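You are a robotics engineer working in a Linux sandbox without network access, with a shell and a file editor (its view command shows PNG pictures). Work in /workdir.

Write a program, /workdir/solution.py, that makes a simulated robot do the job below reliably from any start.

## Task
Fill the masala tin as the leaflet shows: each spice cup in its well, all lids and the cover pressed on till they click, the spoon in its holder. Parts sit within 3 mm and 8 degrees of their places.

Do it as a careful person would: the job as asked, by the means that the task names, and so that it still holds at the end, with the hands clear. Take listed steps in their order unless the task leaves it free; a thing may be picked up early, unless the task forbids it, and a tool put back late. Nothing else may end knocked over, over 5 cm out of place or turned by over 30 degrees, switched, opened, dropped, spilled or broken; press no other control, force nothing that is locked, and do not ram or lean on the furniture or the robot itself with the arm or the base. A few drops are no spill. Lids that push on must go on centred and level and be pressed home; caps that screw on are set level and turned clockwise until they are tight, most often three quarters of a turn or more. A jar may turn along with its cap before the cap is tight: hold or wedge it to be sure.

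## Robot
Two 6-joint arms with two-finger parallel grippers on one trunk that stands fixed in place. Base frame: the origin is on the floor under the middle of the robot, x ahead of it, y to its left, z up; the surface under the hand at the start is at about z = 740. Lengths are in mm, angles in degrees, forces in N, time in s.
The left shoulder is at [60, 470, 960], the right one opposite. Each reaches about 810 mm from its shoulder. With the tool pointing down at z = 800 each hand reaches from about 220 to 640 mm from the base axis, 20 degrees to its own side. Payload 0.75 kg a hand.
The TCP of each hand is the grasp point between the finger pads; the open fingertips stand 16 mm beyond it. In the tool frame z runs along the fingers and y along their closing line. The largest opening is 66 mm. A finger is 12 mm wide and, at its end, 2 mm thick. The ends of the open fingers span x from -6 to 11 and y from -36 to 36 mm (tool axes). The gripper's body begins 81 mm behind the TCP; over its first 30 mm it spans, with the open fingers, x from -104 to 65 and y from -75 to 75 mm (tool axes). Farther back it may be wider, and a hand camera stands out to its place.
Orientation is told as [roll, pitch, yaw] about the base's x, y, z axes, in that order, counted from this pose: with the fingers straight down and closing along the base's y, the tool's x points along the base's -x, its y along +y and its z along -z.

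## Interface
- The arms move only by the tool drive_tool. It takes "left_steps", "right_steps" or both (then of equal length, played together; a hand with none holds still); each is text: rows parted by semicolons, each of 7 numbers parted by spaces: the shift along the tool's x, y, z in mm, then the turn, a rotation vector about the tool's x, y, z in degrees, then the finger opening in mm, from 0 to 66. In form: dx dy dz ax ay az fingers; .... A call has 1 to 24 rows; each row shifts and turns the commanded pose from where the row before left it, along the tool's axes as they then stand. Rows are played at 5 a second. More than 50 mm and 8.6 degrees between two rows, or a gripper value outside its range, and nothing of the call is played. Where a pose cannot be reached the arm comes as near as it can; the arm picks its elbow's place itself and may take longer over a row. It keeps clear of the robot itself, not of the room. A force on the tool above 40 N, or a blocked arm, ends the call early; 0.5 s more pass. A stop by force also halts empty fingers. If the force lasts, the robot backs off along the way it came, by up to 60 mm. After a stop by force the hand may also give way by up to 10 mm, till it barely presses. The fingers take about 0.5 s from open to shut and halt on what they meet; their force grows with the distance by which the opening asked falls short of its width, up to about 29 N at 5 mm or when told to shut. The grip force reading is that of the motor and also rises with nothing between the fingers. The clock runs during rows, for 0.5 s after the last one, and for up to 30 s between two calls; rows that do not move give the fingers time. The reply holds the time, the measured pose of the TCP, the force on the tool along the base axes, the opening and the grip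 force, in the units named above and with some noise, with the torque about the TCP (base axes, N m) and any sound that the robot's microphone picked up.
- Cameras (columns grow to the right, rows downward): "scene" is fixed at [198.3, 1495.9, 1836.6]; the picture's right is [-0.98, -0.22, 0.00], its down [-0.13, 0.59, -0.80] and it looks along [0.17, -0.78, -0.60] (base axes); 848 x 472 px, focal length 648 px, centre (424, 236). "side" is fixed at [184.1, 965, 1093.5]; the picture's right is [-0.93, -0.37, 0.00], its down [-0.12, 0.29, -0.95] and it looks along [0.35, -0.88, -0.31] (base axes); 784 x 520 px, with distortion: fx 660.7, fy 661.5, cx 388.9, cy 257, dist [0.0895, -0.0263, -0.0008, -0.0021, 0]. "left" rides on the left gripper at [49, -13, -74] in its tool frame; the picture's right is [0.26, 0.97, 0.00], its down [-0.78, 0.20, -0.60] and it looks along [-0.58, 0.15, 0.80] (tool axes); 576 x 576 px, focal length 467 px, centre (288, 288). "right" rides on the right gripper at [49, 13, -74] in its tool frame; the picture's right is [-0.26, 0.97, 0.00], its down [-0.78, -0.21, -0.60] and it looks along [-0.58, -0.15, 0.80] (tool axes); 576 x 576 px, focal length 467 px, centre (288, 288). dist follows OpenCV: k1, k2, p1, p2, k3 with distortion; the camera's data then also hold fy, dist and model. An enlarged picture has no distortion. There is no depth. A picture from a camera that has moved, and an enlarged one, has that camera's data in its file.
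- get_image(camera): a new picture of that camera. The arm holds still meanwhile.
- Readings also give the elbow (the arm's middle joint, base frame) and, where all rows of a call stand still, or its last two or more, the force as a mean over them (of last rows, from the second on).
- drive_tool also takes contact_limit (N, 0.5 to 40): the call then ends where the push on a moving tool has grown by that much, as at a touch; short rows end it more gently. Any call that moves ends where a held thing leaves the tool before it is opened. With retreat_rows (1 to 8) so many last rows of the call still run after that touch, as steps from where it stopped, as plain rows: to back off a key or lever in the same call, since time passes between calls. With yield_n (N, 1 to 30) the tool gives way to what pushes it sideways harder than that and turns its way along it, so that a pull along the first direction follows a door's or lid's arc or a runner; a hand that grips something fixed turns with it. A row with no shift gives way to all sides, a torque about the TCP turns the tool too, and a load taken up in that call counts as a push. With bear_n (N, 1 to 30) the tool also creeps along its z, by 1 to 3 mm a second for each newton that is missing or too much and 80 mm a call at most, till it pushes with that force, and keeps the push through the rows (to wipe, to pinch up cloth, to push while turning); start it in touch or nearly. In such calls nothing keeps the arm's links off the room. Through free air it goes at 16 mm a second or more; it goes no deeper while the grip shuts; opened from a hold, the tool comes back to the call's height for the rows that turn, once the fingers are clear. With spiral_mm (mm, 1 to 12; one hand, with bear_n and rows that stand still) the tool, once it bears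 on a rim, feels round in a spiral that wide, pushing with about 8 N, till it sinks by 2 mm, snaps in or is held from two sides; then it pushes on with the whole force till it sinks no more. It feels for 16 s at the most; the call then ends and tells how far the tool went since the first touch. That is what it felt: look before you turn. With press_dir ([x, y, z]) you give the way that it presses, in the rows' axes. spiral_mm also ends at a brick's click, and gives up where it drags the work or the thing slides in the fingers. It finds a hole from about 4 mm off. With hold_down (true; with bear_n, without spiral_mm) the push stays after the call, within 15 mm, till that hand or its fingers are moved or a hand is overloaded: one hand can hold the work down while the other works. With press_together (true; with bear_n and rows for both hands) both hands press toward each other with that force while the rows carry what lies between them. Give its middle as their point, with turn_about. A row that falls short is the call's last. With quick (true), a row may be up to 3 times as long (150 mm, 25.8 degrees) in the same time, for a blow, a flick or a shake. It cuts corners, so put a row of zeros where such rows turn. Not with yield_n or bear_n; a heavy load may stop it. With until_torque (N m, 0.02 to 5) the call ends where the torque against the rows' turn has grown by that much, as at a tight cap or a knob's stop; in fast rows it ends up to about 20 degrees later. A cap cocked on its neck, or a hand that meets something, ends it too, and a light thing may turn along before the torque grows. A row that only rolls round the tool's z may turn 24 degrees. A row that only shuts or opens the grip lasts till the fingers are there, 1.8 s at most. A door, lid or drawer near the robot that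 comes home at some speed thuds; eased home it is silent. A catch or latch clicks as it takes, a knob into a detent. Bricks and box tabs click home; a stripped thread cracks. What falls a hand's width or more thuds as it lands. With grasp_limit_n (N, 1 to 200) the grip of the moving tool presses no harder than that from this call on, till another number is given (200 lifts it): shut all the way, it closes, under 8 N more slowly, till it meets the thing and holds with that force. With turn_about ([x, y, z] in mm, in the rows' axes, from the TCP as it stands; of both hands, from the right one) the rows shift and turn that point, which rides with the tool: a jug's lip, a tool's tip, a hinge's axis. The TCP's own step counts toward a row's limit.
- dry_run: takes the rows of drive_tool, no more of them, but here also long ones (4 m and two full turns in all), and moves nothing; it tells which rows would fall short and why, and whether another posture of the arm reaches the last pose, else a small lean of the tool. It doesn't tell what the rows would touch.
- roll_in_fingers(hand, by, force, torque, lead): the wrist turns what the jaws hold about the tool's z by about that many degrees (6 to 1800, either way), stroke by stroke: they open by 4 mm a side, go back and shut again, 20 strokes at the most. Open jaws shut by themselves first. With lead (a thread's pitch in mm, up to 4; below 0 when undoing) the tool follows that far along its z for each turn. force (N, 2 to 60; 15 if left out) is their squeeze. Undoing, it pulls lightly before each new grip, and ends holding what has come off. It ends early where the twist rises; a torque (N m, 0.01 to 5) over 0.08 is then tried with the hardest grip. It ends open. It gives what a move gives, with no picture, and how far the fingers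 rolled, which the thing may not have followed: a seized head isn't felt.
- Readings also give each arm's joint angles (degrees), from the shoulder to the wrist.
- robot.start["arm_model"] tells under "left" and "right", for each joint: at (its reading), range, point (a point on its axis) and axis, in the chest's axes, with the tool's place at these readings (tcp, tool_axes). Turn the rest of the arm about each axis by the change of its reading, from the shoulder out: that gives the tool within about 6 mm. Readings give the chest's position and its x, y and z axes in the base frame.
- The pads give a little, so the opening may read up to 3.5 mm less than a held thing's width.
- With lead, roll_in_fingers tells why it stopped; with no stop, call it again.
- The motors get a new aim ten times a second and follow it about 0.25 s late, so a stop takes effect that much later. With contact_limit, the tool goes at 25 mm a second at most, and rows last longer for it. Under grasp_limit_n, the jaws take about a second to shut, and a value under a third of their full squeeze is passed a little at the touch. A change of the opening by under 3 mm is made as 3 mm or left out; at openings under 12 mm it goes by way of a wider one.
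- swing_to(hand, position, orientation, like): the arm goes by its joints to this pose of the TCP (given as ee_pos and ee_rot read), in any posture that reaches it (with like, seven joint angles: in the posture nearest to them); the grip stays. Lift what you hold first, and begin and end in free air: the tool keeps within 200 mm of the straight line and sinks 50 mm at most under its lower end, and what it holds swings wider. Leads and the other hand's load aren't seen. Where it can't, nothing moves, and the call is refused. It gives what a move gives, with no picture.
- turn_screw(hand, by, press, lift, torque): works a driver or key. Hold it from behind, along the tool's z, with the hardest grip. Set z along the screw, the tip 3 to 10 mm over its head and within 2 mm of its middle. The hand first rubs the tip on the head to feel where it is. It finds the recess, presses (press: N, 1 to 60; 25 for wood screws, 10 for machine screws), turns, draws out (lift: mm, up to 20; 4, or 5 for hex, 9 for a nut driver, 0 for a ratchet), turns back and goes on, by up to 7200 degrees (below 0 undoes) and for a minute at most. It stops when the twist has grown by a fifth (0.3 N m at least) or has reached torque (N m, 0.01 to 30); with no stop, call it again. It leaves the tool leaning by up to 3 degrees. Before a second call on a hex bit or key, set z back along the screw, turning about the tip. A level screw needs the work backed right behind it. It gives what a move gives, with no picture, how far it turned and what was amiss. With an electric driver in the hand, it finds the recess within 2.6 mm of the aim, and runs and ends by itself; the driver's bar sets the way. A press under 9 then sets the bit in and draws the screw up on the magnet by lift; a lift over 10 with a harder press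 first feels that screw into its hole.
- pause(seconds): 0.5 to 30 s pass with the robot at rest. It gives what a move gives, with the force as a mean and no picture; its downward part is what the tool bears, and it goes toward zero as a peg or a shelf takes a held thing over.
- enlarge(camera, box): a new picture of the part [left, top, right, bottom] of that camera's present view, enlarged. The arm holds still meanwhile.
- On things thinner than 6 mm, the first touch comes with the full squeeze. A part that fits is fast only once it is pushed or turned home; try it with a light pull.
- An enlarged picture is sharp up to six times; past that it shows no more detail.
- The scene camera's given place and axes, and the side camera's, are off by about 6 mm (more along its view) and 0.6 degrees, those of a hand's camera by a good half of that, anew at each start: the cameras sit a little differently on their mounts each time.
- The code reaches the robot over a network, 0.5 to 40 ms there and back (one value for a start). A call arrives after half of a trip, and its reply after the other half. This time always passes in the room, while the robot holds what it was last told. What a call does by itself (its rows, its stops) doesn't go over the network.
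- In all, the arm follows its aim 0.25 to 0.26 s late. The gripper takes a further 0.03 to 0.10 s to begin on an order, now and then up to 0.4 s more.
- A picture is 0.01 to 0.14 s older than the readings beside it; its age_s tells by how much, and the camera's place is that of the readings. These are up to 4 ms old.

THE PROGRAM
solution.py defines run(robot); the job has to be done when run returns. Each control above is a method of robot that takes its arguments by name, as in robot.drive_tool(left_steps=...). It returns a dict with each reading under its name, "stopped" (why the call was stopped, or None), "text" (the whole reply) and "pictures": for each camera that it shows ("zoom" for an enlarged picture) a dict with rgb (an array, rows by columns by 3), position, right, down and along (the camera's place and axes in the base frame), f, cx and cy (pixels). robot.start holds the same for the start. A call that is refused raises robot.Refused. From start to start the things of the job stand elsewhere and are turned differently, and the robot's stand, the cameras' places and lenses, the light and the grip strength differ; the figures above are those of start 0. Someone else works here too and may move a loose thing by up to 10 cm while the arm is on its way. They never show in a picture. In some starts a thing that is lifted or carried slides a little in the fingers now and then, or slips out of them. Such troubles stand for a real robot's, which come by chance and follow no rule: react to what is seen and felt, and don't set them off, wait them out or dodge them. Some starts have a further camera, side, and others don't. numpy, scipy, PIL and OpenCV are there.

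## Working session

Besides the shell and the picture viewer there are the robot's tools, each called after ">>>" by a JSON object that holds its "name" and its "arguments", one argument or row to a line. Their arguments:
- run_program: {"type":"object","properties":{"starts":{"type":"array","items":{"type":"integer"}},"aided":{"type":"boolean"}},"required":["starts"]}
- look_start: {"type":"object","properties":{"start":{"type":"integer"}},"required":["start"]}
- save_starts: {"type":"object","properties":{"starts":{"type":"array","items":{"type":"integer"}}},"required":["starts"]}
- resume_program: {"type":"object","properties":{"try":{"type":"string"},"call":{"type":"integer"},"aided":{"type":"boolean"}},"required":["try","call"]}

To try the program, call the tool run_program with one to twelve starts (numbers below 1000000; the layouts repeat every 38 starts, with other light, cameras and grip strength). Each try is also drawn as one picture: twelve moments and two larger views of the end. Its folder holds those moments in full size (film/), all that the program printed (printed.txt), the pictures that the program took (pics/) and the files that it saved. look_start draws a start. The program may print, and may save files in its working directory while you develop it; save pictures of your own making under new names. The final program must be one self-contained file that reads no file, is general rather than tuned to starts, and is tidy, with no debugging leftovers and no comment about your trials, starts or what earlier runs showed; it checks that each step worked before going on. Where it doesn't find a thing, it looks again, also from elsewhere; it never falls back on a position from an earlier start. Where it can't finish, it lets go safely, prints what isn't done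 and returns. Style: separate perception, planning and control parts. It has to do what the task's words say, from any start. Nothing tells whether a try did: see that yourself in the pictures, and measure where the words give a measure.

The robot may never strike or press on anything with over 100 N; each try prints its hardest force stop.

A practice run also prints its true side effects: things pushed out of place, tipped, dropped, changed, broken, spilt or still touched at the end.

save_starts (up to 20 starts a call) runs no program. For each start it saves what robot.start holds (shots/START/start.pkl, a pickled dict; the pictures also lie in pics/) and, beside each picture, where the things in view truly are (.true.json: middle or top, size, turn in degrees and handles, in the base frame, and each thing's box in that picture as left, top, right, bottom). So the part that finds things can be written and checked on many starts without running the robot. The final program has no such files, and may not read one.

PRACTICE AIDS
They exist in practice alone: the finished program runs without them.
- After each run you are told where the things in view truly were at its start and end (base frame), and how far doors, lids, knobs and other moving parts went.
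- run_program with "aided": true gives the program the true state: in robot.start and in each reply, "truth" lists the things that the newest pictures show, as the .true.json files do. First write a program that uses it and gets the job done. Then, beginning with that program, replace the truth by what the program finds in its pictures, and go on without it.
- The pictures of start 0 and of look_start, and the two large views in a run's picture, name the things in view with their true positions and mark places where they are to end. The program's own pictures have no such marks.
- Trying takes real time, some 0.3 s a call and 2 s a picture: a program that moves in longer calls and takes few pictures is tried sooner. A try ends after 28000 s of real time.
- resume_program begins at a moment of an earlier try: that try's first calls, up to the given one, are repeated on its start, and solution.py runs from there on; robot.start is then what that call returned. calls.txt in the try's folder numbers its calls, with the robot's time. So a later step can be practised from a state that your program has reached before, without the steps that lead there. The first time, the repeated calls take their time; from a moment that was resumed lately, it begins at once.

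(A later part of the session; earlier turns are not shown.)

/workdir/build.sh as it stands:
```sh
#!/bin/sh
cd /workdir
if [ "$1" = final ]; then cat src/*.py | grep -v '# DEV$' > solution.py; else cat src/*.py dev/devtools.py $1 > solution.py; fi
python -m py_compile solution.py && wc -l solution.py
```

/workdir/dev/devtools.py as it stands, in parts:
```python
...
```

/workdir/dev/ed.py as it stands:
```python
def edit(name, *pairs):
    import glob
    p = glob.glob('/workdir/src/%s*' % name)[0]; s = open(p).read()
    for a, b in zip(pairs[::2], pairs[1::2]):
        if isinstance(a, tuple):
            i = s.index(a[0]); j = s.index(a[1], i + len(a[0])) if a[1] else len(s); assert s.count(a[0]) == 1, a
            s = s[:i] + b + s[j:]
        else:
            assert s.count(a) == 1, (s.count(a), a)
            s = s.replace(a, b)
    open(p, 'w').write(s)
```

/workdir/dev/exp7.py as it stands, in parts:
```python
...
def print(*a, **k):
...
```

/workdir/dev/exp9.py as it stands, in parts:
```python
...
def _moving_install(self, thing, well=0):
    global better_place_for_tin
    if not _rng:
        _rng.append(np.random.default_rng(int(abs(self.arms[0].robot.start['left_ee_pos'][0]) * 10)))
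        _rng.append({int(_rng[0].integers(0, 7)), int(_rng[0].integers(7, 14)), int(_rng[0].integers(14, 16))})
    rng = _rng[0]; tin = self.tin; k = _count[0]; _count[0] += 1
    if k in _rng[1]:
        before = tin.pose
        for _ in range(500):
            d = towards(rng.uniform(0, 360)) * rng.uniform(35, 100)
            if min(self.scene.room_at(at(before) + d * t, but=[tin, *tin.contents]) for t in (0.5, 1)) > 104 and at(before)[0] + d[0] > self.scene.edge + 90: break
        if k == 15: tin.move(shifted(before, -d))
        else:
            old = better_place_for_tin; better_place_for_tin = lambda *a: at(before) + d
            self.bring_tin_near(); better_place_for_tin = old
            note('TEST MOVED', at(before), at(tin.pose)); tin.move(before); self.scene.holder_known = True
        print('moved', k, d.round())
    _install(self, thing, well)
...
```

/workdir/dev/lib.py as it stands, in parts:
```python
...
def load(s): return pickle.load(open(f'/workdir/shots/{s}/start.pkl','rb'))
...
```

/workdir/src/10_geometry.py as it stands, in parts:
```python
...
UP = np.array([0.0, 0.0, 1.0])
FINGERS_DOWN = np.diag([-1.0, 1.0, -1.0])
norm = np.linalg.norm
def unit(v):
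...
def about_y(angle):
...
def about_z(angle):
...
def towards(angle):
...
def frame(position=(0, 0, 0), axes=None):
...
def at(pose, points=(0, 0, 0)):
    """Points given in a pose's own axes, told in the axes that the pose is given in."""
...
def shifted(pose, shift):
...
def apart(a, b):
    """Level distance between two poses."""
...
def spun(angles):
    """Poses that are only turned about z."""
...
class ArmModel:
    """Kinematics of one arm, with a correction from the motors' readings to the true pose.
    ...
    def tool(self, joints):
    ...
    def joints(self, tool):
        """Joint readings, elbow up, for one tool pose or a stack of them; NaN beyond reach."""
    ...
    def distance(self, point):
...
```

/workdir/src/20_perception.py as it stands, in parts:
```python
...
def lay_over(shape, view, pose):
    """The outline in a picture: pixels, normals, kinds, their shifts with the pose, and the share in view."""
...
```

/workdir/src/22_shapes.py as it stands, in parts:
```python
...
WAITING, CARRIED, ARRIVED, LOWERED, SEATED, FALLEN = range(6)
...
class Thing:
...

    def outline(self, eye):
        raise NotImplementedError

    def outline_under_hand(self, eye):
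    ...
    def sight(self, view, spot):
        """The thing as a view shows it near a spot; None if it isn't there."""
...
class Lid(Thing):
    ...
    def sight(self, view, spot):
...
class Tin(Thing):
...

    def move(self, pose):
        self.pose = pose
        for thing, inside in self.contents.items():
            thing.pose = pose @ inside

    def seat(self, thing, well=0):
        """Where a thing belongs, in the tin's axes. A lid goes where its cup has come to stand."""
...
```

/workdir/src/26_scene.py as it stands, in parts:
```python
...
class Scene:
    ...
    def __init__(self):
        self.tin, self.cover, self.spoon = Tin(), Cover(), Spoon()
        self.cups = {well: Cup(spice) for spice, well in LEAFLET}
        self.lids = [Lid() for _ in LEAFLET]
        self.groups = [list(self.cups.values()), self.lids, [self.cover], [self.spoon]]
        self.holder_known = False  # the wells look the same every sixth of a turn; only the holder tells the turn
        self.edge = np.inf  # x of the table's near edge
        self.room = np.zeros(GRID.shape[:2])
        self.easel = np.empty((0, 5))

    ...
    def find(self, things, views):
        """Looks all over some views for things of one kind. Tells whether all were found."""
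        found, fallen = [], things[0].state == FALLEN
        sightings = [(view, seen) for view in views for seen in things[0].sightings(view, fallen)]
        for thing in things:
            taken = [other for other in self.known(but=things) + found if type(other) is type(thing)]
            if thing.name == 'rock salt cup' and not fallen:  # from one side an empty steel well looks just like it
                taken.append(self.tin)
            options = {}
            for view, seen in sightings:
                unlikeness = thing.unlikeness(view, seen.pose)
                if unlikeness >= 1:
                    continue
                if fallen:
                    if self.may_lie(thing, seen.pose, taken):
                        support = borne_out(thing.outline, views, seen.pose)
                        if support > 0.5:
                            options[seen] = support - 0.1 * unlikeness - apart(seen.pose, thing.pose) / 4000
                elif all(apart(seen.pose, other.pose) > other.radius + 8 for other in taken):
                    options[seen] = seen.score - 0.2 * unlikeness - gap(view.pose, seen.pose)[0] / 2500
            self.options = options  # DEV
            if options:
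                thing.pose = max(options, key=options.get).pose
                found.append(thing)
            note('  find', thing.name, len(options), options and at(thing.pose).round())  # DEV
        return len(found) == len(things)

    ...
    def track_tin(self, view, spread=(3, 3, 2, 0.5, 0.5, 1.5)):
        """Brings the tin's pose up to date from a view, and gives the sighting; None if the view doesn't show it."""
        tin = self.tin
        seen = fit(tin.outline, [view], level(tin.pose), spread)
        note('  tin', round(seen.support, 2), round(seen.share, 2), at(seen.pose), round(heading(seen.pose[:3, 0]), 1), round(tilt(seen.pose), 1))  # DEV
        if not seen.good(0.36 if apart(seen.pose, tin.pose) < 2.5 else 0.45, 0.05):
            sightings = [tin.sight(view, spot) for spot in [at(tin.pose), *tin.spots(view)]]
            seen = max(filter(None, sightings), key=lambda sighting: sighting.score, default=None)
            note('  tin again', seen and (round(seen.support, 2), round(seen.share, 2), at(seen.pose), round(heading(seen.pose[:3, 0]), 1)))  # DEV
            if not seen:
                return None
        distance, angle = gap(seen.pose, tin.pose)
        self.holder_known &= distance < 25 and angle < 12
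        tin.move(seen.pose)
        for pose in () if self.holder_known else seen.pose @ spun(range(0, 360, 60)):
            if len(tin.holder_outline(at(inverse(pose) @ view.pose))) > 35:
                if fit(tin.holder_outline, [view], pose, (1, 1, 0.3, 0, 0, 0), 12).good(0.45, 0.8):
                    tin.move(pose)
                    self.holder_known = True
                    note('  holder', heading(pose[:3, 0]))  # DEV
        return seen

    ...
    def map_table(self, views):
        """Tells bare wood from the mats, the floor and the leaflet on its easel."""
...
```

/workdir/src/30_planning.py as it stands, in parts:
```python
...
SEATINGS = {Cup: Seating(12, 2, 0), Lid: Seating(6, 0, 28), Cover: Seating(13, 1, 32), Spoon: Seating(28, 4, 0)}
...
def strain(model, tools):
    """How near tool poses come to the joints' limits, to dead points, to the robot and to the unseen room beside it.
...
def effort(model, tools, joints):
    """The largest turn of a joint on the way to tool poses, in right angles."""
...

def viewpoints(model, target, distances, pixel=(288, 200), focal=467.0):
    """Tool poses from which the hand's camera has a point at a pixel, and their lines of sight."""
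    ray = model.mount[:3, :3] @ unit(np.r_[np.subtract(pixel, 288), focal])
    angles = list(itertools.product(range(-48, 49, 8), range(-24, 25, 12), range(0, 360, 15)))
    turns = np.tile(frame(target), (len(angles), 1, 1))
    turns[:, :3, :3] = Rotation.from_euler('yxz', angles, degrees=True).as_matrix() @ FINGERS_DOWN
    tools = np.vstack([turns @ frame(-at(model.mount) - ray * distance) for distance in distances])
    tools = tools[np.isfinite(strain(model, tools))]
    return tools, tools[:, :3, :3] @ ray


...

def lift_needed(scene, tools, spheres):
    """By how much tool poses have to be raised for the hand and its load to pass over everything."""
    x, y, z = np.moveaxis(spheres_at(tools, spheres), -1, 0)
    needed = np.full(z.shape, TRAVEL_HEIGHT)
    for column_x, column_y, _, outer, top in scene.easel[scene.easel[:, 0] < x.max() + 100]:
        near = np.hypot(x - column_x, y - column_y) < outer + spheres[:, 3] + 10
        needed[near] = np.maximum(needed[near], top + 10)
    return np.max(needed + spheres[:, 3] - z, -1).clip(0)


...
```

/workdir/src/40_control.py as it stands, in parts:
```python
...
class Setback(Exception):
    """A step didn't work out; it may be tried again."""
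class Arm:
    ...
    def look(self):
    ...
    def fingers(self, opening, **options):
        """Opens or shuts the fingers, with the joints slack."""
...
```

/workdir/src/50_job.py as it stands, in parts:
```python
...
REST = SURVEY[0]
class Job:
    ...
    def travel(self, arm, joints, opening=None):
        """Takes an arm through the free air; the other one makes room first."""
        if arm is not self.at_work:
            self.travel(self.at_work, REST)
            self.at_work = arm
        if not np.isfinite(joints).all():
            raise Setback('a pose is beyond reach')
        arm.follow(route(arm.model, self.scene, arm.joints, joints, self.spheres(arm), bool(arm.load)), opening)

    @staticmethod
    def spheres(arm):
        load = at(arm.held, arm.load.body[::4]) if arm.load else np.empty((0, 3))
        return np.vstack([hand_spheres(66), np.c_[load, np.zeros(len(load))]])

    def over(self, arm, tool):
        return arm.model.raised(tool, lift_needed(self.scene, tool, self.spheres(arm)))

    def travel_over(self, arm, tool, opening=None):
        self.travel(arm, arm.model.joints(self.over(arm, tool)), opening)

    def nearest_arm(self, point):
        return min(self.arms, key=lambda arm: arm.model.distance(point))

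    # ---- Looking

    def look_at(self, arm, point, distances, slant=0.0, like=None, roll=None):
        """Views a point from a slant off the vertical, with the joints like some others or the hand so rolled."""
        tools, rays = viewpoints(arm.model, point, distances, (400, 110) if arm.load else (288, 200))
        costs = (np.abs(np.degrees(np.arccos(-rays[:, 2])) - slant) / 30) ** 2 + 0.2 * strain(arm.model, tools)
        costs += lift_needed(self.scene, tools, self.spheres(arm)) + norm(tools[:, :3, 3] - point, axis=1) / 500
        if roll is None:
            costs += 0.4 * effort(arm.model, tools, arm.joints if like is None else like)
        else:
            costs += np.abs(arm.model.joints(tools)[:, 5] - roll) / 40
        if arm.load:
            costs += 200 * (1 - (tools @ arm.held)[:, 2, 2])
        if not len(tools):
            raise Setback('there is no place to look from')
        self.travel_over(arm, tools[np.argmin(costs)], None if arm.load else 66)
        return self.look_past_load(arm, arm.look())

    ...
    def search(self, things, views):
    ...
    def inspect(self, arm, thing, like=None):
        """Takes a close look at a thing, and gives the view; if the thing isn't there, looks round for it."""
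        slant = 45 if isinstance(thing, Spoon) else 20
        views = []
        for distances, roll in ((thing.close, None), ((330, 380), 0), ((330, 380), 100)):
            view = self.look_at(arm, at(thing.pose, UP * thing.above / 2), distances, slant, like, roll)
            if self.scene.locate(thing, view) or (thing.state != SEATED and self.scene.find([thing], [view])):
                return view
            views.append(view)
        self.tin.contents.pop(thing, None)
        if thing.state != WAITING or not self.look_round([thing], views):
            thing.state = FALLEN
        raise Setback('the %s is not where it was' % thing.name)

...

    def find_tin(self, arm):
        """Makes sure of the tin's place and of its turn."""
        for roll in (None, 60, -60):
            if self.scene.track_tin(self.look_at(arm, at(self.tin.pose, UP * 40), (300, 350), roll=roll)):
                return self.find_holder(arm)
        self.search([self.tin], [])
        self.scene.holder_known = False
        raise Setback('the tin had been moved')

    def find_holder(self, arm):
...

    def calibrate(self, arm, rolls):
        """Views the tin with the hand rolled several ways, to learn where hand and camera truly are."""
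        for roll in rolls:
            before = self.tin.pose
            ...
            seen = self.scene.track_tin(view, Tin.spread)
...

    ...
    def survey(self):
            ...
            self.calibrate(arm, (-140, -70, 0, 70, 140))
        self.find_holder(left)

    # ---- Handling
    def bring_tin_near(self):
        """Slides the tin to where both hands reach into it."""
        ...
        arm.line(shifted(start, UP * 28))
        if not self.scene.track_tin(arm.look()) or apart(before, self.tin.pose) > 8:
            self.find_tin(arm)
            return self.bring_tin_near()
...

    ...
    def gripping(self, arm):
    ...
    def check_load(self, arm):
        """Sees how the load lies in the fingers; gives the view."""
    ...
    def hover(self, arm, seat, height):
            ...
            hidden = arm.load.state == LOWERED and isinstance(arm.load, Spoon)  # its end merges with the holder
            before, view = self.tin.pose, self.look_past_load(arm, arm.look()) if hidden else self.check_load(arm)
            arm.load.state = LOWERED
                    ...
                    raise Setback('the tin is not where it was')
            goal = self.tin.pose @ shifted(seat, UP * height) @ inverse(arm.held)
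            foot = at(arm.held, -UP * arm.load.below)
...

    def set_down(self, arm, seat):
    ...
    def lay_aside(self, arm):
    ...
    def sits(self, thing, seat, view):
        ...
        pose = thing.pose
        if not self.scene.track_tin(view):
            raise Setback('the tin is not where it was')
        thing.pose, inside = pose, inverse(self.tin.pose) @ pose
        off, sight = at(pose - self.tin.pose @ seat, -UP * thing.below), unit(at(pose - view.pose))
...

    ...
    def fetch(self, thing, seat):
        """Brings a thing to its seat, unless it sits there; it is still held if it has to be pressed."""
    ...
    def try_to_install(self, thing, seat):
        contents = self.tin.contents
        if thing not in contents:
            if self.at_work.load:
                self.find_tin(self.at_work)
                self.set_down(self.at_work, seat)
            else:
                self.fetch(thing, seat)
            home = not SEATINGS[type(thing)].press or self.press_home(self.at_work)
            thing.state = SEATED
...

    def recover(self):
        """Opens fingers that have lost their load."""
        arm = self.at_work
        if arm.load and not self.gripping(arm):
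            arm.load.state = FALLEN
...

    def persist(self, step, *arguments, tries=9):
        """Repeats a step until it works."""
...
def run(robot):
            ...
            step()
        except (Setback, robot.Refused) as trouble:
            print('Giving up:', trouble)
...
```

```bash
cd /workdir/dev && cat > t.py <<'E'
from ed import edit
edit('50',
'''            self.travel(self.at_work, REST)
            self.at_work = arm''','''            self.travel(self.at_work, waiting_place(self.at_work) if self.at_work.load else REST)
            self.at_work = arm''',
'''    def nearest_arm(self, point):
        return min(self.arms, key=lambda arm: arm.model.distance(point))
''','''    def nearest_arm(self, point):
        return min(self.arms, key=lambda arm: arm.model.distance(point))

    def loaded_arm(self):
        return next((arm for arm in self.arms if arm.load), None)
''',
('''        tools, rays = viewpoints(arm.model, point''','''    @staticmethod
    def look_past_load'''),'''        tools, rays = viewpoints(arm.model, point, distances)
        if not len(tools):
            raise Setback('there is no place to look from')
        costs = (np.abs(np.degrees(np.arccos(-rays[:, 2])) - slant) / 30) ** 2 + 0.2 * strain(arm.model, tools)
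        costs += lift_needed(self.scene, tools, self.spheres(arm)) + norm(tools[:, :3, 3] - point, axis=1) / 500
        if roll is None:
            costs += 0.4 * effort(arm.model, tools, arm.joints if like is None else like)
        else:
            costs += np.abs(arm.model.joints(tools)[:, 5] - roll) / 40
        self.travel_over(arm, tools[np.argmin(costs)], 66)
        return arm.look()

''',
'''slant, like, roll)
            if self.scene.locate''','''slant, like, roll)
            if thing in self.tin.contents:
                self.check_tin(view)
            if self.scene.locate''',
('''    def find_tin(self, arm):''','''    def calibrate('''),'''    def check_tin(self, view):
        before = self.tin.pose
        self.scene.track_tin(view)
        if not self.scene.tin_known or apart(before, self.tin.pose) > 12:
            raise Setback('the tin is not where it was')

    def find_tin(self):
        """Makes sure of the tin's place and of its turn, with a hand that is free."""
        arm = min(self.arms, key=lambda arm: (bool(arm.load), arm is not self.at_work))
        offsets = [np.zeros(3), *140 * towards([0, 120, 240, 60, 180, 300])]
        while not self.scene.tin_known:
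            if not offsets:
                raise Setback('the spoon holder was not found')
            view = self.look_at(arm, at(self.tin.pose, offsets.pop(0) + UP * 40), (300, 350))
            if not self.scene.track_tin(view):
                self.search([self.tin], [view])

''',
'''        self.find_holder(left)
''','''        self.find_tin()
''',
'''        if not self.scene.track_tin(arm.look()) or apart(before, self.tin.pose) > 8:
            self.find_tin(arm)''','''        if not self.scene.track_tin(arm.look()) or apart(before, self.tin.pose) > 8:
            self.find_tin()''',
'''        self.scene.holder_known = False
        self.find_tin(arm)
''','''        self.scene.tin_known = False
        self.find_tin()
''',
('''            before, view = self.tin.pose, self.look_past_load''','''            goal = self.tin.pose @ shifted(seat, UP * height)'''),
'''            view = self.look_past_load(arm, arm.look()) if hidden else self.check_load(arm)
            arm.load.state = LOWERED
            if lay_over(self.tin.outline, view, self.tin.pose)[-1] > 0.08:
                self.check_tin(view)
''',
'''        if not self.scene.track_tin(view):
            raise Setback('the tin is not where it was')
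        thing.pose, inside''','''        self.check_tin(view)
        thing.pose, inside''',
('''        contents = self.tin.contents
        if thing not in contents:''','''            home = not SEATINGS'''),'''        contents = self.tin.contents
        self.find_tin()
        if thing not in contents:
            if self.loaded_arm():
                self.set_down(self.loaded_arm(), seat)
            else:
                self.fetch(thing, seat)
''',
'''        arm = self.at_work
        if arm.load and not self.gripping(arm):''','''        arm = self.loaded_arm()
        if arm and not self.gripping(arm):''',
'''        if self.at_work.load:
            self.lay_aside(self.at_work)
        self.travel''','''        if self.loaded_arm():
            self.lay_aside(self.loaded_arm())
        self.travel''',
'''        except (Setback, robot.Refused) as trouble:''','''        except Exception as trouble:  # whatever it is, the hands still have to let go and withdraw''')
edit('26',
'''        self.holder_known = False  # the wells look the same every sixth of a turn; only the holder tells the turn''',
'''        self.tin_known = False  # with its turn: the wells look the same every sixth of a turn, so it takes the holder''',
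'''            if not seen:
                return None
        distance''','''            if not seen:
                self.tin_known = False
                return None
        distance''',
'self.holder_known &= distance','self.tin_known &= distance',
'() if self.holder_known else','() if self.tin_known else',
'self.holder_known = True','self.tin_known = True',
'''thing.pose = max(options, key=options.get).pose''','''thing.move(max(options, key=options.get).pose)''')
edit('22','''    def outline(self, eye):
        raise NotImplementedError
''','''    def move(self, pose):
        self.pose = pose

    def outline(self, eye):
        raise NotImplementedError
''')
edit('30',
'''def viewpoints(model, target, distances, pixel=(288, 200), focal=467.0):
    """Tool poses from which the hand's camera has a point at a pixel, and their lines of sight."""
    ray = model.mount[:3, :3] @ unit(np.r_[np.subtract(pixel, 288), focal])
''','''def viewpoints(model, target, distances):
    """Tool poses from which the hand's camera sees a point well clear of the fingers, and their lines of sight."""
    ray = model.mount[:3, :3] @ unit(np.array([0, -0.19, 1]))
''',
'''def lift_needed(''','''def waiting_place(arm):
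    """The joint positions at which an arm holds its load upright and out of the other arm's way."""
    model = arm.model
    tools = frame(at(model.shoulder, (300, 0, 0))) @ spun(range(0, 360, 15)) @ frame(axes=arm.tool[:3, :3])
    return model.joints(tools[np.argmin(strain(model, tools) + effort(model, tools, arm.joints))])


def lift_needed(''')
E
python t.py && sed -i 's/holder_known/tin_known/g' exp9.py && cd .. && grep -n holder_known src/*.py; ./build.sh dev/exp9.py;  cat src/*.py | grep -v '# DEV$' | awk 'length>120'
```

```text
1927 solution.py
```

```bash
cd /workdir/dev && cat > t.py <<'E'
from ed import edit
edit('50',
'''        """Slides the tin to where both hands reach into it."""
''','''        """Slides the tin to where both hands reach into it."""
        self.find_tin()
''',
('''        if not self.scene.track_tin(arm.look()) or''','''        arm.fingers(14)'''),'''        self.check_tin(arm.look())
''',
'''        self.scene.map_table(views)
        self.bring_tin_near()''','''        self.scene.map_table(views)
        self.persist(self.bring_tin_near)''',
'''            self.calibrate(arm, (-140, -70, 0, 70, 140))
        self.find_tin()
''','''            self.calibrate(arm, (-140, -70, 0, 70, 140))
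''')
E
python t.py; cat > t.py <<'E'
from per import *
class A: pass
for side in ('left','right'):
  for lean in (-48,-30,0,30,48):
    for yaw in (0,90,180,270):
        a=A(); a.model=ArmModel(side); a.tool=frame((450,0,860),about_z(yaw)@about_y(lean)@FINGERS_DOWN); a.joints=a.model.joints(a.tool)
        if not np.isfinite(strain(a.model,a.tool)): continue
        q=waiting_place(a); print(side,lean,yaw,a.joints.round(),q.round(),strain(a.model,a.model.tool(q)).round(2))
E
python t.py; cd ..; ./build.sh dev/exp9.py
```

```text
left -48 0 [ 63.  46.  69. -55.  53.  93.] [ 23.  10. 111. -36.  93. 137.] 0.0
left -48 270 [ 40.  42.  78.  59.  42. -90.] [ -19.   14.  104.   30.  100. -144.] 0.01
left -30 0 [ 58.  48.  58. -29.  61.  70.] [ 16.   1. 113. -25.  83. 129.] 0.0
left -30 270 [ 44.  45.  64.  27.  53. -60.] [ -18.   -3.  118.   29.   77. -118.] 0.0
left 30 90 [ 44.  45.  64.  27.  53. 120.] [-18.  -3. 118.  29.  77.  62.] 0.0
left 30 180 [  58.   48.   58.  -29.   61. -110.] [ 16.   1. 113. -25.  83. -51.] 0.0
left 48 90 [40. 42. 78. 59. 42. 90.] [-19.  14. 104.  30. 100.  36.] 0.01
left 48 180 [ 63.  46.  69. -55.  53. -87.] [ 23.  10. 111. -36.  93. -43.] 0.0
right -48 0 [ 63.  46.  69. -55.  53.  93.] [ 23.  10. 111. -36.  93. 137.] 0.0
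right -48 90 [ 40.  42.  78.  59.  42. -90.] [ -19.   14.  104.   30.  100. -144.] 0.01
right -30 0 [ 58.  48.  58. -29.  61.  70.] [ 16.   1. 113. -25.  83. 129.] 0.0
right -30 90 [ 44.  45.  64.  27.  53. -60.] [ -18.   -3.  118.   29.   77. -118.] 0.0
right 30 180 [  58.   48.   58.  -29.   61. -110.] [ 16.   1. 113. -25.  83. -51.] 0.0
right 30 270 [ 44.  45.  64.  27.  53. 120.] [-18.  -3. 118.  29.  77.  62.] 0.0
right 48 180 [ 63.  46.  69. -55.  53. -87.] [ 23.  10. 111. -36.  93. -43.] 0.0
right 48 270 [40. 42. 78. 59. 42. 90.] [-19.  14. 104.  30. 100.  36.] 0.01
1925 solution.py
```

>>> {"name": "run_program", "arguments": {
  "starts": [177,180,194,198,200,210,211,214],
  "aided": true
}}

```text
start 177: the program ran to its end; ended at 957 s after 646 calls; force stops 0; side effects: none; picture: runs/032_start177/film.png
truly, at the start (base frame, mm): round spice tin middle [590.0, -47.0, 772.0], turned 89.0 degrees; cardamom cup middle [526.0, 262.0, 766.0], turned -96.0 degrees; turmeric cup middle [408.0, 142.0, 766.0], turned 123.0 degrees; chilli cup middle [597.0, 350.0, 766.0], turned -90.0 degrees; rock salt cup middle [478.0, 357.0, 766.0], turned -169.0 degrees; mustard seed cup middle [514.0, 119.0, 763.0], turned -82.0 degrees; rose petal cup middle [398.0, 382.0, 766.0], turned -100.0 degrees; cumin cup middle [495.0, 450.0, 758.0], turned 43.0 degrees; brass spice spoon middle [681.0, 180.0, 787.0], turned -90.0 degrees; clear cup lid middle [597.0, 265.0, 759.0], turned 90.0 degrees; clear cup lid middle [597.0, 180.0, 759.0], turned 90.0 degrees; clear cup lid middle [726.0, 365.0, 758.0], turned 74.0 degrees; clear cup lid middle [693.0, 282.0, 759.0], turned -107.0 degrees; clear cup lid middle [436.0, -242.0, 759.0],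 turned -29.0 degrees; clear cup lid middle [413.0, -398.0, 759.0], turned 157.0 degrees; clear cup lid middle [431.0, -482.0, 755.0], turned -49.0 degrees
truly, at the end (base frame, mm): round spice tin middle [428.0, -42.0, 772.0], turned 85.0 degrees; cardamom cup middle [428.0, -55.0, 762.0], turned -123.0 degrees; turmeric cup middle [402.0, 2.0, 762.0], turned 82.0 degrees; chilli cup middle [365.0, -49.0, 762.0], turned -32.0 degrees; rock salt cup middle [391.0, -106.0, 762.0], turned -161.0 degrees; mustard seed cup middle [454.0, -111.0, 762.0], turned -36.0 degrees; rose petal cup middle [489.0, -61.0, 762.0], turned 37.0 degrees; cumin cup middle [463.0, -4.0, 762.0], turned -167.0 degrees; brass spice spoon middle [437.0, 61.0, 787.0], turned 85.0 degrees; clear cup lid middle [402.0, 2.0, 785.0], turned 100.0 degrees; clear cup lid middle [428.0, -55.0, 785.0], turned 63.0 degrees; clear cup lid middle [489.0, -61.0, 785.0], turned 77.0 degrees; clear cup lid middle [463.0, -4.0, 785.0], turned -98.0 degrees; clear cup lid middle [454.0, -111.0, 785.0], turned -32.0 degrees; clear cup lid middle [391.0, -106.0, 785.0], turned -158.0 degrees; clear cup lid middle [365.0, -49.0, 785.0], turned 33.0 degrees
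moved 2 [ 54. -47.   0.]
setback: the tin is not where it was
setback: the chilli cup needs another grip
moved 13 [-12. -36.   0.]
setback: the tin is not where it was
moved 15 [53. 39.  0.]
setback: the tin is not where it was
setback: the spoon is not home
The tin is filled and closed.

start 180: the program ran to its end; ended at 1064 s after 689 calls; force stops 0; side effects: none; picture: runs/032_start180/film.png
truly, at the start (base frame, mm): round spice tin middle [581.0, 62.0, 772.0], turned -95.0 degrees; cardamom cup middle [564.0, 372.0, 766.0], turned 71.0 degrees; turmeric cup middle [383.0, 258.0, 765.0], turned -97.0 degrees; chilli cup middle [597.0, 450.0, 766.0], turned -90.0 degrees; rock salt cup middle [408.0, 549.0, 758.0], turned 148.0 degrees; mustard seed cup middle [489.0, 227.0, 764.0], turned -8.0 degrees; rose petal cup middle [397.0, 417.0, 766.0], turned 145.0 degrees; cumin cup middle [707.0, 543.0, 758.0], turned -110.0 degrees; brass spice spoon middle [681.0, 280.0, 787.0], turned -90.0 degrees; clear cup lid middle [507.0, 538.0, 751.0], turned -57.0 degrees; clear cup lid middle [596.0, 251.0, 759.0], turned -64.0 degrees; clear cup lid middle [735.0, 450.0, 756.0], turned -61.0 degrees; clear cup lid middle [696.0, 348.0, 759.0], turned 89.0 degrees; clear cup lid middle [378.0, -90.0, 758.0], turned 101.0 degrees; clear cup lid middle [428.0, -274.0, 759.0], turned -69.0 degrees; clear cup lid middle [429.0, -386.0, 751.0], turned -174.0 degrees
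truly, at the end (base frame, mm): round spice tin middle [445.0, 56.0, 772.0], turned -92.0 degrees; cardamom cup middle [446.0, 68.0, 762.0], turned 1.0 degrees; turmeric cup middle [473.0, 14.0, 762.0], turned 36.0 degrees; chilli cup middle [507.0, 66.0, 762.0], turned 163.0 degrees; rock salt cup middle [479.0, 121.0, 762.0], turned -21.0 degrees; mustard seed cup middle [417.0, 123.0, 762.0], turned -162.0 degrees; rose petal cup middle [384.0, 71.0, 762.0], turned 167.0 degrees; cumin cup middle [412.0, 17.0, 762.0], turned 126.0 degrees; brass spice spoon middle [441.0, -48.0, 787.0], turned -91.0 degrees; clear cup lid middle [479.0, 121.0, 785.0], turned 15.0 degrees; clear cup lid middle [384.0, 71.0, 785.0], turned -83.0 degrees; clear cup lid middle [446.0, 68.0, 785.0], turned -26.0 degrees; clear cup lid middle [507.0, 66.0, 785.0], turned 61.0 degrees; clear cup lid middle [417.0, 123.0, 785.0], turned 78.0 degrees; clear cup lid middle [412.0, 17.0, 785.0], turned -167.0 degrees; clear cup lid middle [473.0, 14.0, 785.0], turned -20.0 degrees
moved 5 [90. 11.  0.]
setback: the tin is not where it was
moved 8 [85. -2.  0.]
setback: the tin is not where it was
setback: the lid needs another grip
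moved 14 [78. 42.  0.]
setback: the tin is not where it was
setback: the cover needs another grip
The tin is filled and closed.

start 194: the program ran to its end; ended at 832 s after 607 calls; force stops 0; side effects: none; picture: runs/032_start194/film.png
truly, at the start (base frame, mm): round spice tin middle [572.0, 44.0, 772.0], turned -88.0 degrees; cardamom cup middle [513.0, 365.0, 766.0], turned -90.0 degrees; turmeric cup middle [429.0, 238.0, 766.0], turned -91.0 degrees; chilli cup middle [524.0, 548.0, 758.0], turned 153.0 degrees; rock salt cup middle [437.0, 502.0, 765.0], turned 107.0 degrees; mustard seed cup middle [513.0, 280.0, 766.0], turned -90.0 degrees; rose petal cup middle [429.0, 365.0, 766.0], turned -90.0 degrees; cumin cup middle [658.0, 550.0, 758.0], turned 9.0 degrees; brass spice spoon middle [681.0, 280.0, 787.0], turned -90.0 degrees; clear cup lid middle [525.0, 442.0, 759.0], turned 10.0 degrees; clear cup lid middle [605.0, 263.0, 759.0], turned 89.0 degrees; clear cup lid middle [630.0, 448.0, 759.0], turned -91.0 degrees; clear cup lid middle [657.0, 365.0, 759.0], turned 60.0 degrees; clear cup lid middle [445.0, -152.0, 759.0], turned 74.0 degrees; clear cup lid middle [431.0, -234.0, 759.0], turned 93.0 degrees; clear cup lid middle [401.0, -316.0, 759.0], turned 121.0 degrees
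truly, at the end (base frame, mm): round spice tin middle [447.0, 30.0, 772.0], turned -83.0 degrees; cardamom cup middle [446.0, 44.0, 762.0], turned -127.0 degrees; turmeric cup middle [483.0, -5.0, 762.0], turned 179.0 degrees; chilli cup middle [508.0, 50.0, 762.0], turned 41.0 degrees; rock salt cup middle [470.0, 99.0, 762.0], turned -114.0 degrees; mustard seed cup middle [409.0, 93.0, 762.0], turned 166.0 degrees; rose petal cup middle [385.0, 37.0, 762.0], turned -111.0 degrees; cumin cup middle [422.0, -14.0, 762.0], turned -90.0 degrees; brass spice spoon middle [459.0, -72.0, 787.0], turned -84.0 degrees; clear cup lid middle [409.0, 93.0, 785.0], turned 10.0 degrees; clear cup lid middle [446.0, 44.0, 785.0], turned 43.0 degrees; clear cup lid middle [470.0, 99.0, 785.0], turned -149.0 degrees; clear cup lid middle [508.0, 50.0, 785.0], turned 41.0 degrees; clear cup lid middle [385.0, 37.0, 785.0], turned -20.0 degrees; clear cup lid middle [422.0, -14.0, 785.0], turned 18.0 degrees; clear cup lid middle [483.0, -5.0, 785.0], turned -119.0 degrees
moved 3 [48. 11.  0.]
setback: the tin is not where it was
moved 9 [40. 45.  0.]
setback: the tin is not where it was
moved 15 [ 16. -39.   0.]
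setback: the tin is not where it was
setback: the spoon is not home
The tin is filled and closed.

start 198: the program ran to its end; ended at 1070 s after 681 calls; force stops 0; side effects: none; picture: runs/032_start198/film.png
truly, at the start (base frame, mm): round spice tin middle [547.0, -105.0, 772.0], turned -179.0 degrees; cardamom cup middle [421.0, 295.0, 766.0], turned 102.0 degrees; turmeric cup middle [379.0, 130.0, 766.0], turned -90.0 degrees; chilli cup middle [558.0, 276.0, 766.0], turned 174.0 degrees; rock salt cup middle [636.0, 390.0, 758.0], turned -177.0 degrees; mustard seed cup middle [461.0, 147.0, 766.0], turned -168.0 degrees; rose petal cup middle [379.0, 215.0, 766.0], turned -90.0 degrees; cumin cup middle [530.0, 391.0, 758.0], turned -155.0 degrees; brass spice spoon middle [631.0, 130.0, 787.0], turned -90.0 degrees; clear cup lid middle [376.0, 388.0, 751.0], turned 10.0 degrees; clear cup lid middle [547.0, 130.0, 759.0], turned 90.0 degrees; clear cup lid middle [631.0, 300.0, 759.0], turned 90.0 degrees; clear cup lid middle [631.0, 215.0, 759.0], turned 90.0 degrees; clear cup lid middle [357.0, -270.0, 759.0], turned -23.0 degrees; clear cup lid middle [361.0, -388.0, 759.0], turned 157.0 degrees; clear cup lid middle [364.0, -479.0, 759.0], turned -153.0 degrees
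truly, at the end (base frame, mm): round spice tin middle [368.0, -64.0, 772.0], turned -179.0 degrees; cardamom cup middle [381.0, -64.0, 762.0], turned 112.0 degrees; turmeric cup middle [329.0, -94.0, 762.0], turned 16.0 degrees; chilli cup middle [382.0, -126.0, 762.0], turned -6.0 degrees; rock salt cup middle [435.0, -93.0, 762.0], turned -167.0 degrees; mustard seed cup middle [435.0, -32.0, 762.0], turned 118.0 degrees; rose petal cup middle [380.0, -1.0, 762.0], turned -117.0 degrees; cumin cup middle [328.0, -33.0, 762.0], turned -165.0 degrees; brass spice spoon middle [265.0, -66.0, 787.0], turned -180.0 degrees; clear cup lid middle [328.0, -33.0, 785.0], turned -41.0 degrees; clear cup lid middle [380.0, -1.0, 785.0], turned 8.0 degrees; clear cup lid middle [381.0, -64.0, 785.0], turned 80.0 degrees; clear cup lid middle [435.0, -32.0, 785.0], turned 131.0 degrees; clear cup lid middle [329.0, -94.0, 785.0], turned -30.0 degrees; clear cup lid middle [382.0, -126.0, 785.0], turned -122.0 degrees; clear cup lid middle [435.0, -93.0, 785.0], turned -19.0 degrees
moved 3 [ 49. -45.   0.]
setback: the tin is not where it was
moved 7 [ 68. -18.   0.]
setback: the tin is not where it was
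setback: the lid needs another grip
moved 14 [-20. -37.   0.]
setback: the tin is not where it was
setback: the fingers do not hold the spoon
setback: the spoon is not home
The tin is filled and closed.

start 200: the program ran to its end; ended at 820 s after 588 calls; force stops 0; side effects: none; picture: runs/032_start200/film.png
truly, at the start (base frame, mm): round spice tin middle [514.0, 26.0, 772.0], turned 104.0 degrees; cardamom cup middle [413.0, 315.0, 766.0], turned -90.0 degrees; turmeric cup middle [299.0, 239.0, 766.0], turned 114.0 degrees; chilli cup middle [544.0, 492.0, 758.0], turned -125.0 degrees; rock salt cup middle [321.0, 430.0, 766.0], turned 17.0 degrees; mustard seed cup middle [383.0, 220.0, 766.0], turned 1.0 degrees; rose petal cup middle [329.0, 315.0, 766.0], turned -90.0 degrees; cumin cup middle [437.0, 407.0, 766.0], turned 24.0 degrees; brass spice spoon middle [581.0, 230.0, 787.0], turned -90.0 degrees; clear cup lid middle [497.0, 315.0, 759.0], turned 90.0 degrees; clear cup lid middle [497.0, 230.0, 759.0], turned 90.0 degrees; clear cup lid middle [694.0, 338.0, 751.0], turned 98.0 degrees; clear cup lid middle [706.0, 425.0, 751.0], turned 99.0 degrees; clear cup lid middle [285.0, -176.0, 758.0], turned -98.0 degrees; clear cup lid middle [329.0, -275.0, 759.0], turned 90.0 degrees; clear cup lid middle [299.0, -413.0, 757.0], turned 94.0 degrees
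truly, at the end (base frame, mm): round spice tin middle [341.0, 1.0, 772.0], turned 106.0 degrees; cardamom cup middle [345.0, -11.0, 762.0], turned -89.0 degrees; turmeric cup middle [300.0, 32.0, 762.0], turned 120.0 degrees; chilli cup middle [285.0, -28.0, 762.0], turned 123.0 degrees; rock salt cup middle [330.0, -72.0, 762.0], turned 94.0 degrees; mustard seed cup middle [389.0, -54.0, 762.0], turned 138.0 degrees; rose petal cup middle [404.0, 6.0, 762.0], turned 157.0 degrees; cumin cup middle [360.0, 48.0, 762.0], turned -36.0 degrees; brass spice spoon middle [312.0, 99.0, 787.0], turned 106.0 degrees; clear cup lid middle [360.0, 48.0, 785.0], turned -3.0 degrees; clear cup lid middle [345.0, -11.0, 785.0], turned -34.0 degrees; clear cup lid middle [300.0, 32.0, 785.0], turned -50.0 degrees; clear cup lid middle [285.0, -28.0, 785.0], turned -11.0 degrees; clear cup lid middle [404.0, 6.0, 785.0], turned 73.0 degrees; clear cup lid middle [330.0, -72.0, 785.0], turned 133.0 degrees; clear cup lid middle [389.0, -54.0, 785.0], turned -104.0 degrees
moved 2 [ 74. -50.   0.]
setback: the tin is not where it was
moved 7 [ -1. -41.   0.]
setback: the tin is not where it was
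moved 15 [66. 27.  0.]
setback: the tin is not where it was
The tin is filled and closed.

start 210: the program ran to its end; ended at 970 s after 662 calls; force stops 0; side effects: none; picture: runs/032_start210/film.png
truly, at the start (base frame, mm): round spice tin middle [515.0, -6.0, 772.0], turned -7.0 degrees; cardamom cup middle [463.0, 265.0, 766.0], turned -90.0 degrees; turmeric cup middle [379.0, 180.0, 766.0], turned -90.0 degrees; chilli cup middle [637.0, 451.0, 758.0], turned -101.0 degrees; rock salt cup middle [379.0, 350.0, 766.0], turned -90.0 degrees; mustard seed cup middle [463.0, 180.0, 766.0], turned -90.0 degrees; rose petal cup middle [379.0, 265.0, 766.0], turned -90.0 degrees; cumin cup middle [505.0, 342.0, 766.0], turned -1.0 degrees; brass spice spoon middle [631.0, 180.0, 787.0], turned -90.0 degrees; clear cup lid middle [381.0, 439.0, 751.0], turned -173.0 degrees; clear cup lid middle [547.0, 180.0, 759.0], turned 90.0 degrees; clear cup lid middle [656.0, 350.0, 759.0], turned -178.0 degrees; clear cup lid middle [631.0, 265.0, 759.0], turned 90.0 degrees; clear cup lid middle [404.0, -191.0, 758.0], turned -152.0 degrees; clear cup lid middle [379.0, -325.0, 759.0], turned 90.0 degrees; clear cup lid middle [336.0, -413.0, 758.0], turned -90.0 degrees
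truly, at the end (base frame, mm): round spice tin middle [412.0, 30.0, 772.0], turned 0.0 degrees; cardamom cup middle [399.0, 30.0, 762.0], turned -76.0 degrees; turmeric cup middle [452.0, 61.0, 762.0], turned 62.0 degrees; chilli cup middle [400.0, 92.0, 762.0], turned 59.0 degrees; rock salt cup middle [346.0, 61.0, 762.0], turned 178.0 degrees; mustard seed cup middle [346.0, 0.0, 762.0], turned -158.0 degrees; rose petal cup middle [399.0, -32.0, 762.0], turned 8.0 degrees; cumin cup middle [452.0, -1.0, 762.0], turned 94.0 degrees; brass spice spoon middle [515.0, 30.0, 787.0], turned -1.0 degrees; clear cup lid middle [346.0, 61.0, 785.0], turned 28.0 degrees; clear cup lid middle [346.0, 0.0, 785.0], turned 136.0 degrees; clear cup lid middle [400.0, 92.0, 785.0], turned 83.0 degrees; clear cup lid middle [399.0, 30.0, 785.0], turned 34.0 degrees; clear cup lid middle [399.0, -32.0, 785.0], turned -159.0 degrees; clear cup lid middle [452.0, -1.0, 785.0], turned 169.0 degrees; clear cup lid middle [452.0, 61.0, 785.0], turned 85.0 degrees
moved 2 [ 28. -77.   0.]
setback: the tin is not where it was
moved 9 [ 22. -34.   0.]
setback: the tin is not where it was
moved 14 [56. 30.  0.]
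setback: the tin is not where it was
setback: the cover needs another grip
The tin is filled and closed.

start 211: the program ran to its end; ended at 979 s after 652 calls; force stops 0; side effects: none; picture: runs/032_start211/film.png
truly, at the start (base frame, mm): round spice tin middle [521.0, -118.0, 772.0], turned 5.0 degrees; cardamom cup middle [484.0, 330.0, 766.0], turned -137.0 degrees; turmeric cup middle [282.0, 71.0, 763.0], turned -29.0 degrees; chilli cup middle [589.0, 397.0, 758.0], turned 107.0 degrees; rock salt cup middle [321.0, 383.0, 758.0], turned 112.0 degrees; mustard seed cup middle [384.0, 113.0, 766.0], turned 19.0 degrees; rose petal cup middle [352.0, 193.0, 766.0], turned 84.0 degrees; cumin cup middle [324.0, 291.0, 766.0], turned 111.0 degrees; brass spice spoon middle [581.0, 130.0, 787.0], turned -90.0 degrees; clear cup lid middle [497.0, 215.0, 759.0], turned 90.0 degrees; clear cup lid middle [497.0, 130.0, 759.0], turned 90.0 degrees; clear cup lid middle [581.0, 300.0, 759.0], turned 90.0 degrees; clear cup lid middle [672.0, 219.0, 751.0], turned 123.0 degrees; clear cup lid middle [320.0, -255.0, 759.0], turned 128.0 degrees; clear cup lid middle [283.0, -369.0, 757.0], turned 17.0 degrees; clear cup lid middle [313.0, -512.0, 757.0], turned 35.0 degrees
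truly, at the end (base frame, mm): round spice tin middle [360.0, -27.0, 772.0], turned 6.0 degrees; cardamom cup middle [347.0, -30.0, 762.0], turned -110.0 degrees; turmeric cup middle [397.0, 7.0, 762.0], turned -156.0 degrees; chilli cup middle [341.0, 33.0, 762.0], turned 31.0 degrees; rock salt cup middle [291.0, -3.0, 762.0], turned 77.0 degrees; mustard seed cup middle [297.0, -65.0, 762.0], turned -134.0 degrees; rose petal cup middle [353.0, -89.0, 762.0], turned -74.0 degrees; cumin cup middle [403.0, -55.0, 762.0], turned -135.0 degrees; brass spice spoon middle [463.0, -18.0, 787.0], turned 6.0 degrees; clear cup lid middle [297.0, -65.0, 785.0], turned 108.0 degrees; clear cup lid middle [341.0, 33.0, 785.0], turned 62.0 degrees; clear cup lid middle [291.0, -3.0, 785.0], turned 166.0 degrees; clear cup lid middle [347.0, -30.0, 785.0], turned 86.0 degrees; clear cup lid middle [397.0, 7.0, 785.0], turned -60.0 degrees; clear cup lid middle [403.0, -55.0, 785.0], turned 157.0 degrees; clear cup lid middle [353.0, -89.0, 785.0], turned 58.0 degrees
moved 6 [  4. -43.   0.]
setback: the tin is not where it was
setback: the mustard cup needs another grip
moved 7 [ 15. -43.   0.]
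setback: the tin is not where it was
moved 15 [ 10. -90.   0.]
setback: the tin is not where it was
The tin is filled and closed.

start 214: the program ran to its end; ended at 1047 s after 678 calls; force stops 0; side effects: none; picture: runs/032_start214/film.png
truly, at the start (base frame, mm): round spice tin middle [501.0, -150.0, 772.0], turned -175.0 degrees; cardamom cup middle [458.0, 166.0, 766.0], turned -89.0 degrees; turmeric cup middle [319.0, 42.0, 766.0], turned -58.0 degrees; chilli cup middle [497.0, 250.0, 766.0], turned -90.0 degrees; rock salt cup middle [319.0, 309.0, 763.0], turned -163.0 degrees; mustard seed cup middle [413.0, 80.0, 766.0], turned -90.0 degrees; rose petal cup middle [315.0, 188.0, 766.0], turned -3.0 degrees; cumin cup middle [413.0, 250.0, 766.0], turned -90.0 degrees; brass spice spoon middle [581.0, 80.0, 787.0], turned -90.0 degrees; clear cup lid middle [528.0, 354.0, 751.0], turned -38.0 degrees; clear cup lid middle [487.0, 31.0, 758.0], turned -171.0 degrees; clear cup lid middle [583.0, 218.0, 759.0], turned -88.0 degrees; clear cup lid middle [638.0, 136.0, 755.0], turned -18.0 degrees; clear cup lid middle [315.0, -307.0, 759.0], turned 108.0 degrees; clear cup lid middle [325.0, -403.0, 759.0], turned -179.0 degrees; clear cup lid middle [307.0, -549.0, 759.0], turned -72.0 degrees
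truly, at the end (base frame, mm): round spice tin middle [393.0, -120.0, 772.0], turned -172.0 degrees; cardamom cup middle [406.0, -118.0, 762.0], turned -77.0 degrees; turmeric cup middle [357.0, -155.0, 762.0], turned -170.0 degrees; chilli cup middle [414.0, -179.0, 762.0], turned -26.0 degrees; rock salt cup middle [463.0, -141.0, 762.0], turned 65.0 degrees; mustard seed cup middle [455.0, -80.0, 762.0], turned -103.0 degrees; rose petal cup middle [397.0, -57.0, 762.0], turned 108.0 degrees; cumin cup middle [348.0, -95.0, 762.0], turned -106.0 degrees; brass spice spoon middle [291.0, -134.0, 787.0], turned -171.0 degrees; clear cup lid middle [397.0, -57.0, 785.0], turned -123.0 degrees; clear cup lid middle [357.0, -155.0, 785.0], turned 149.0 degrees; clear cup lid middle [348.0, -95.0, 785.0], turned -33.0 degrees; clear cup lid middle [463.0, -141.0, 785.0], turned -67.0 degrees; clear cup lid middle [414.0, -179.0, 785.0], turned 161.0 degrees; clear cup lid middle [406.0, -118.0, 785.0], turned -90.0 degrees; clear cup lid middle [455.0, -80.0, 785.0], turned 133.0 degrees
moved 5 [ 41. -16.   0.]
setback: the tin is not where it was
moved 9 [  6. -57.   0.]
setback: the tin is not where it was
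moved 14 [ 65. -45.   0.]
setback: the right arm was stopped: stopped in row 11 (right hand): the held thing left the tool; the commanded pose is now the measured one
setback: the tin is not where it was
setback: the fingers do not hold the spoon
The tin is filled and closed.
```

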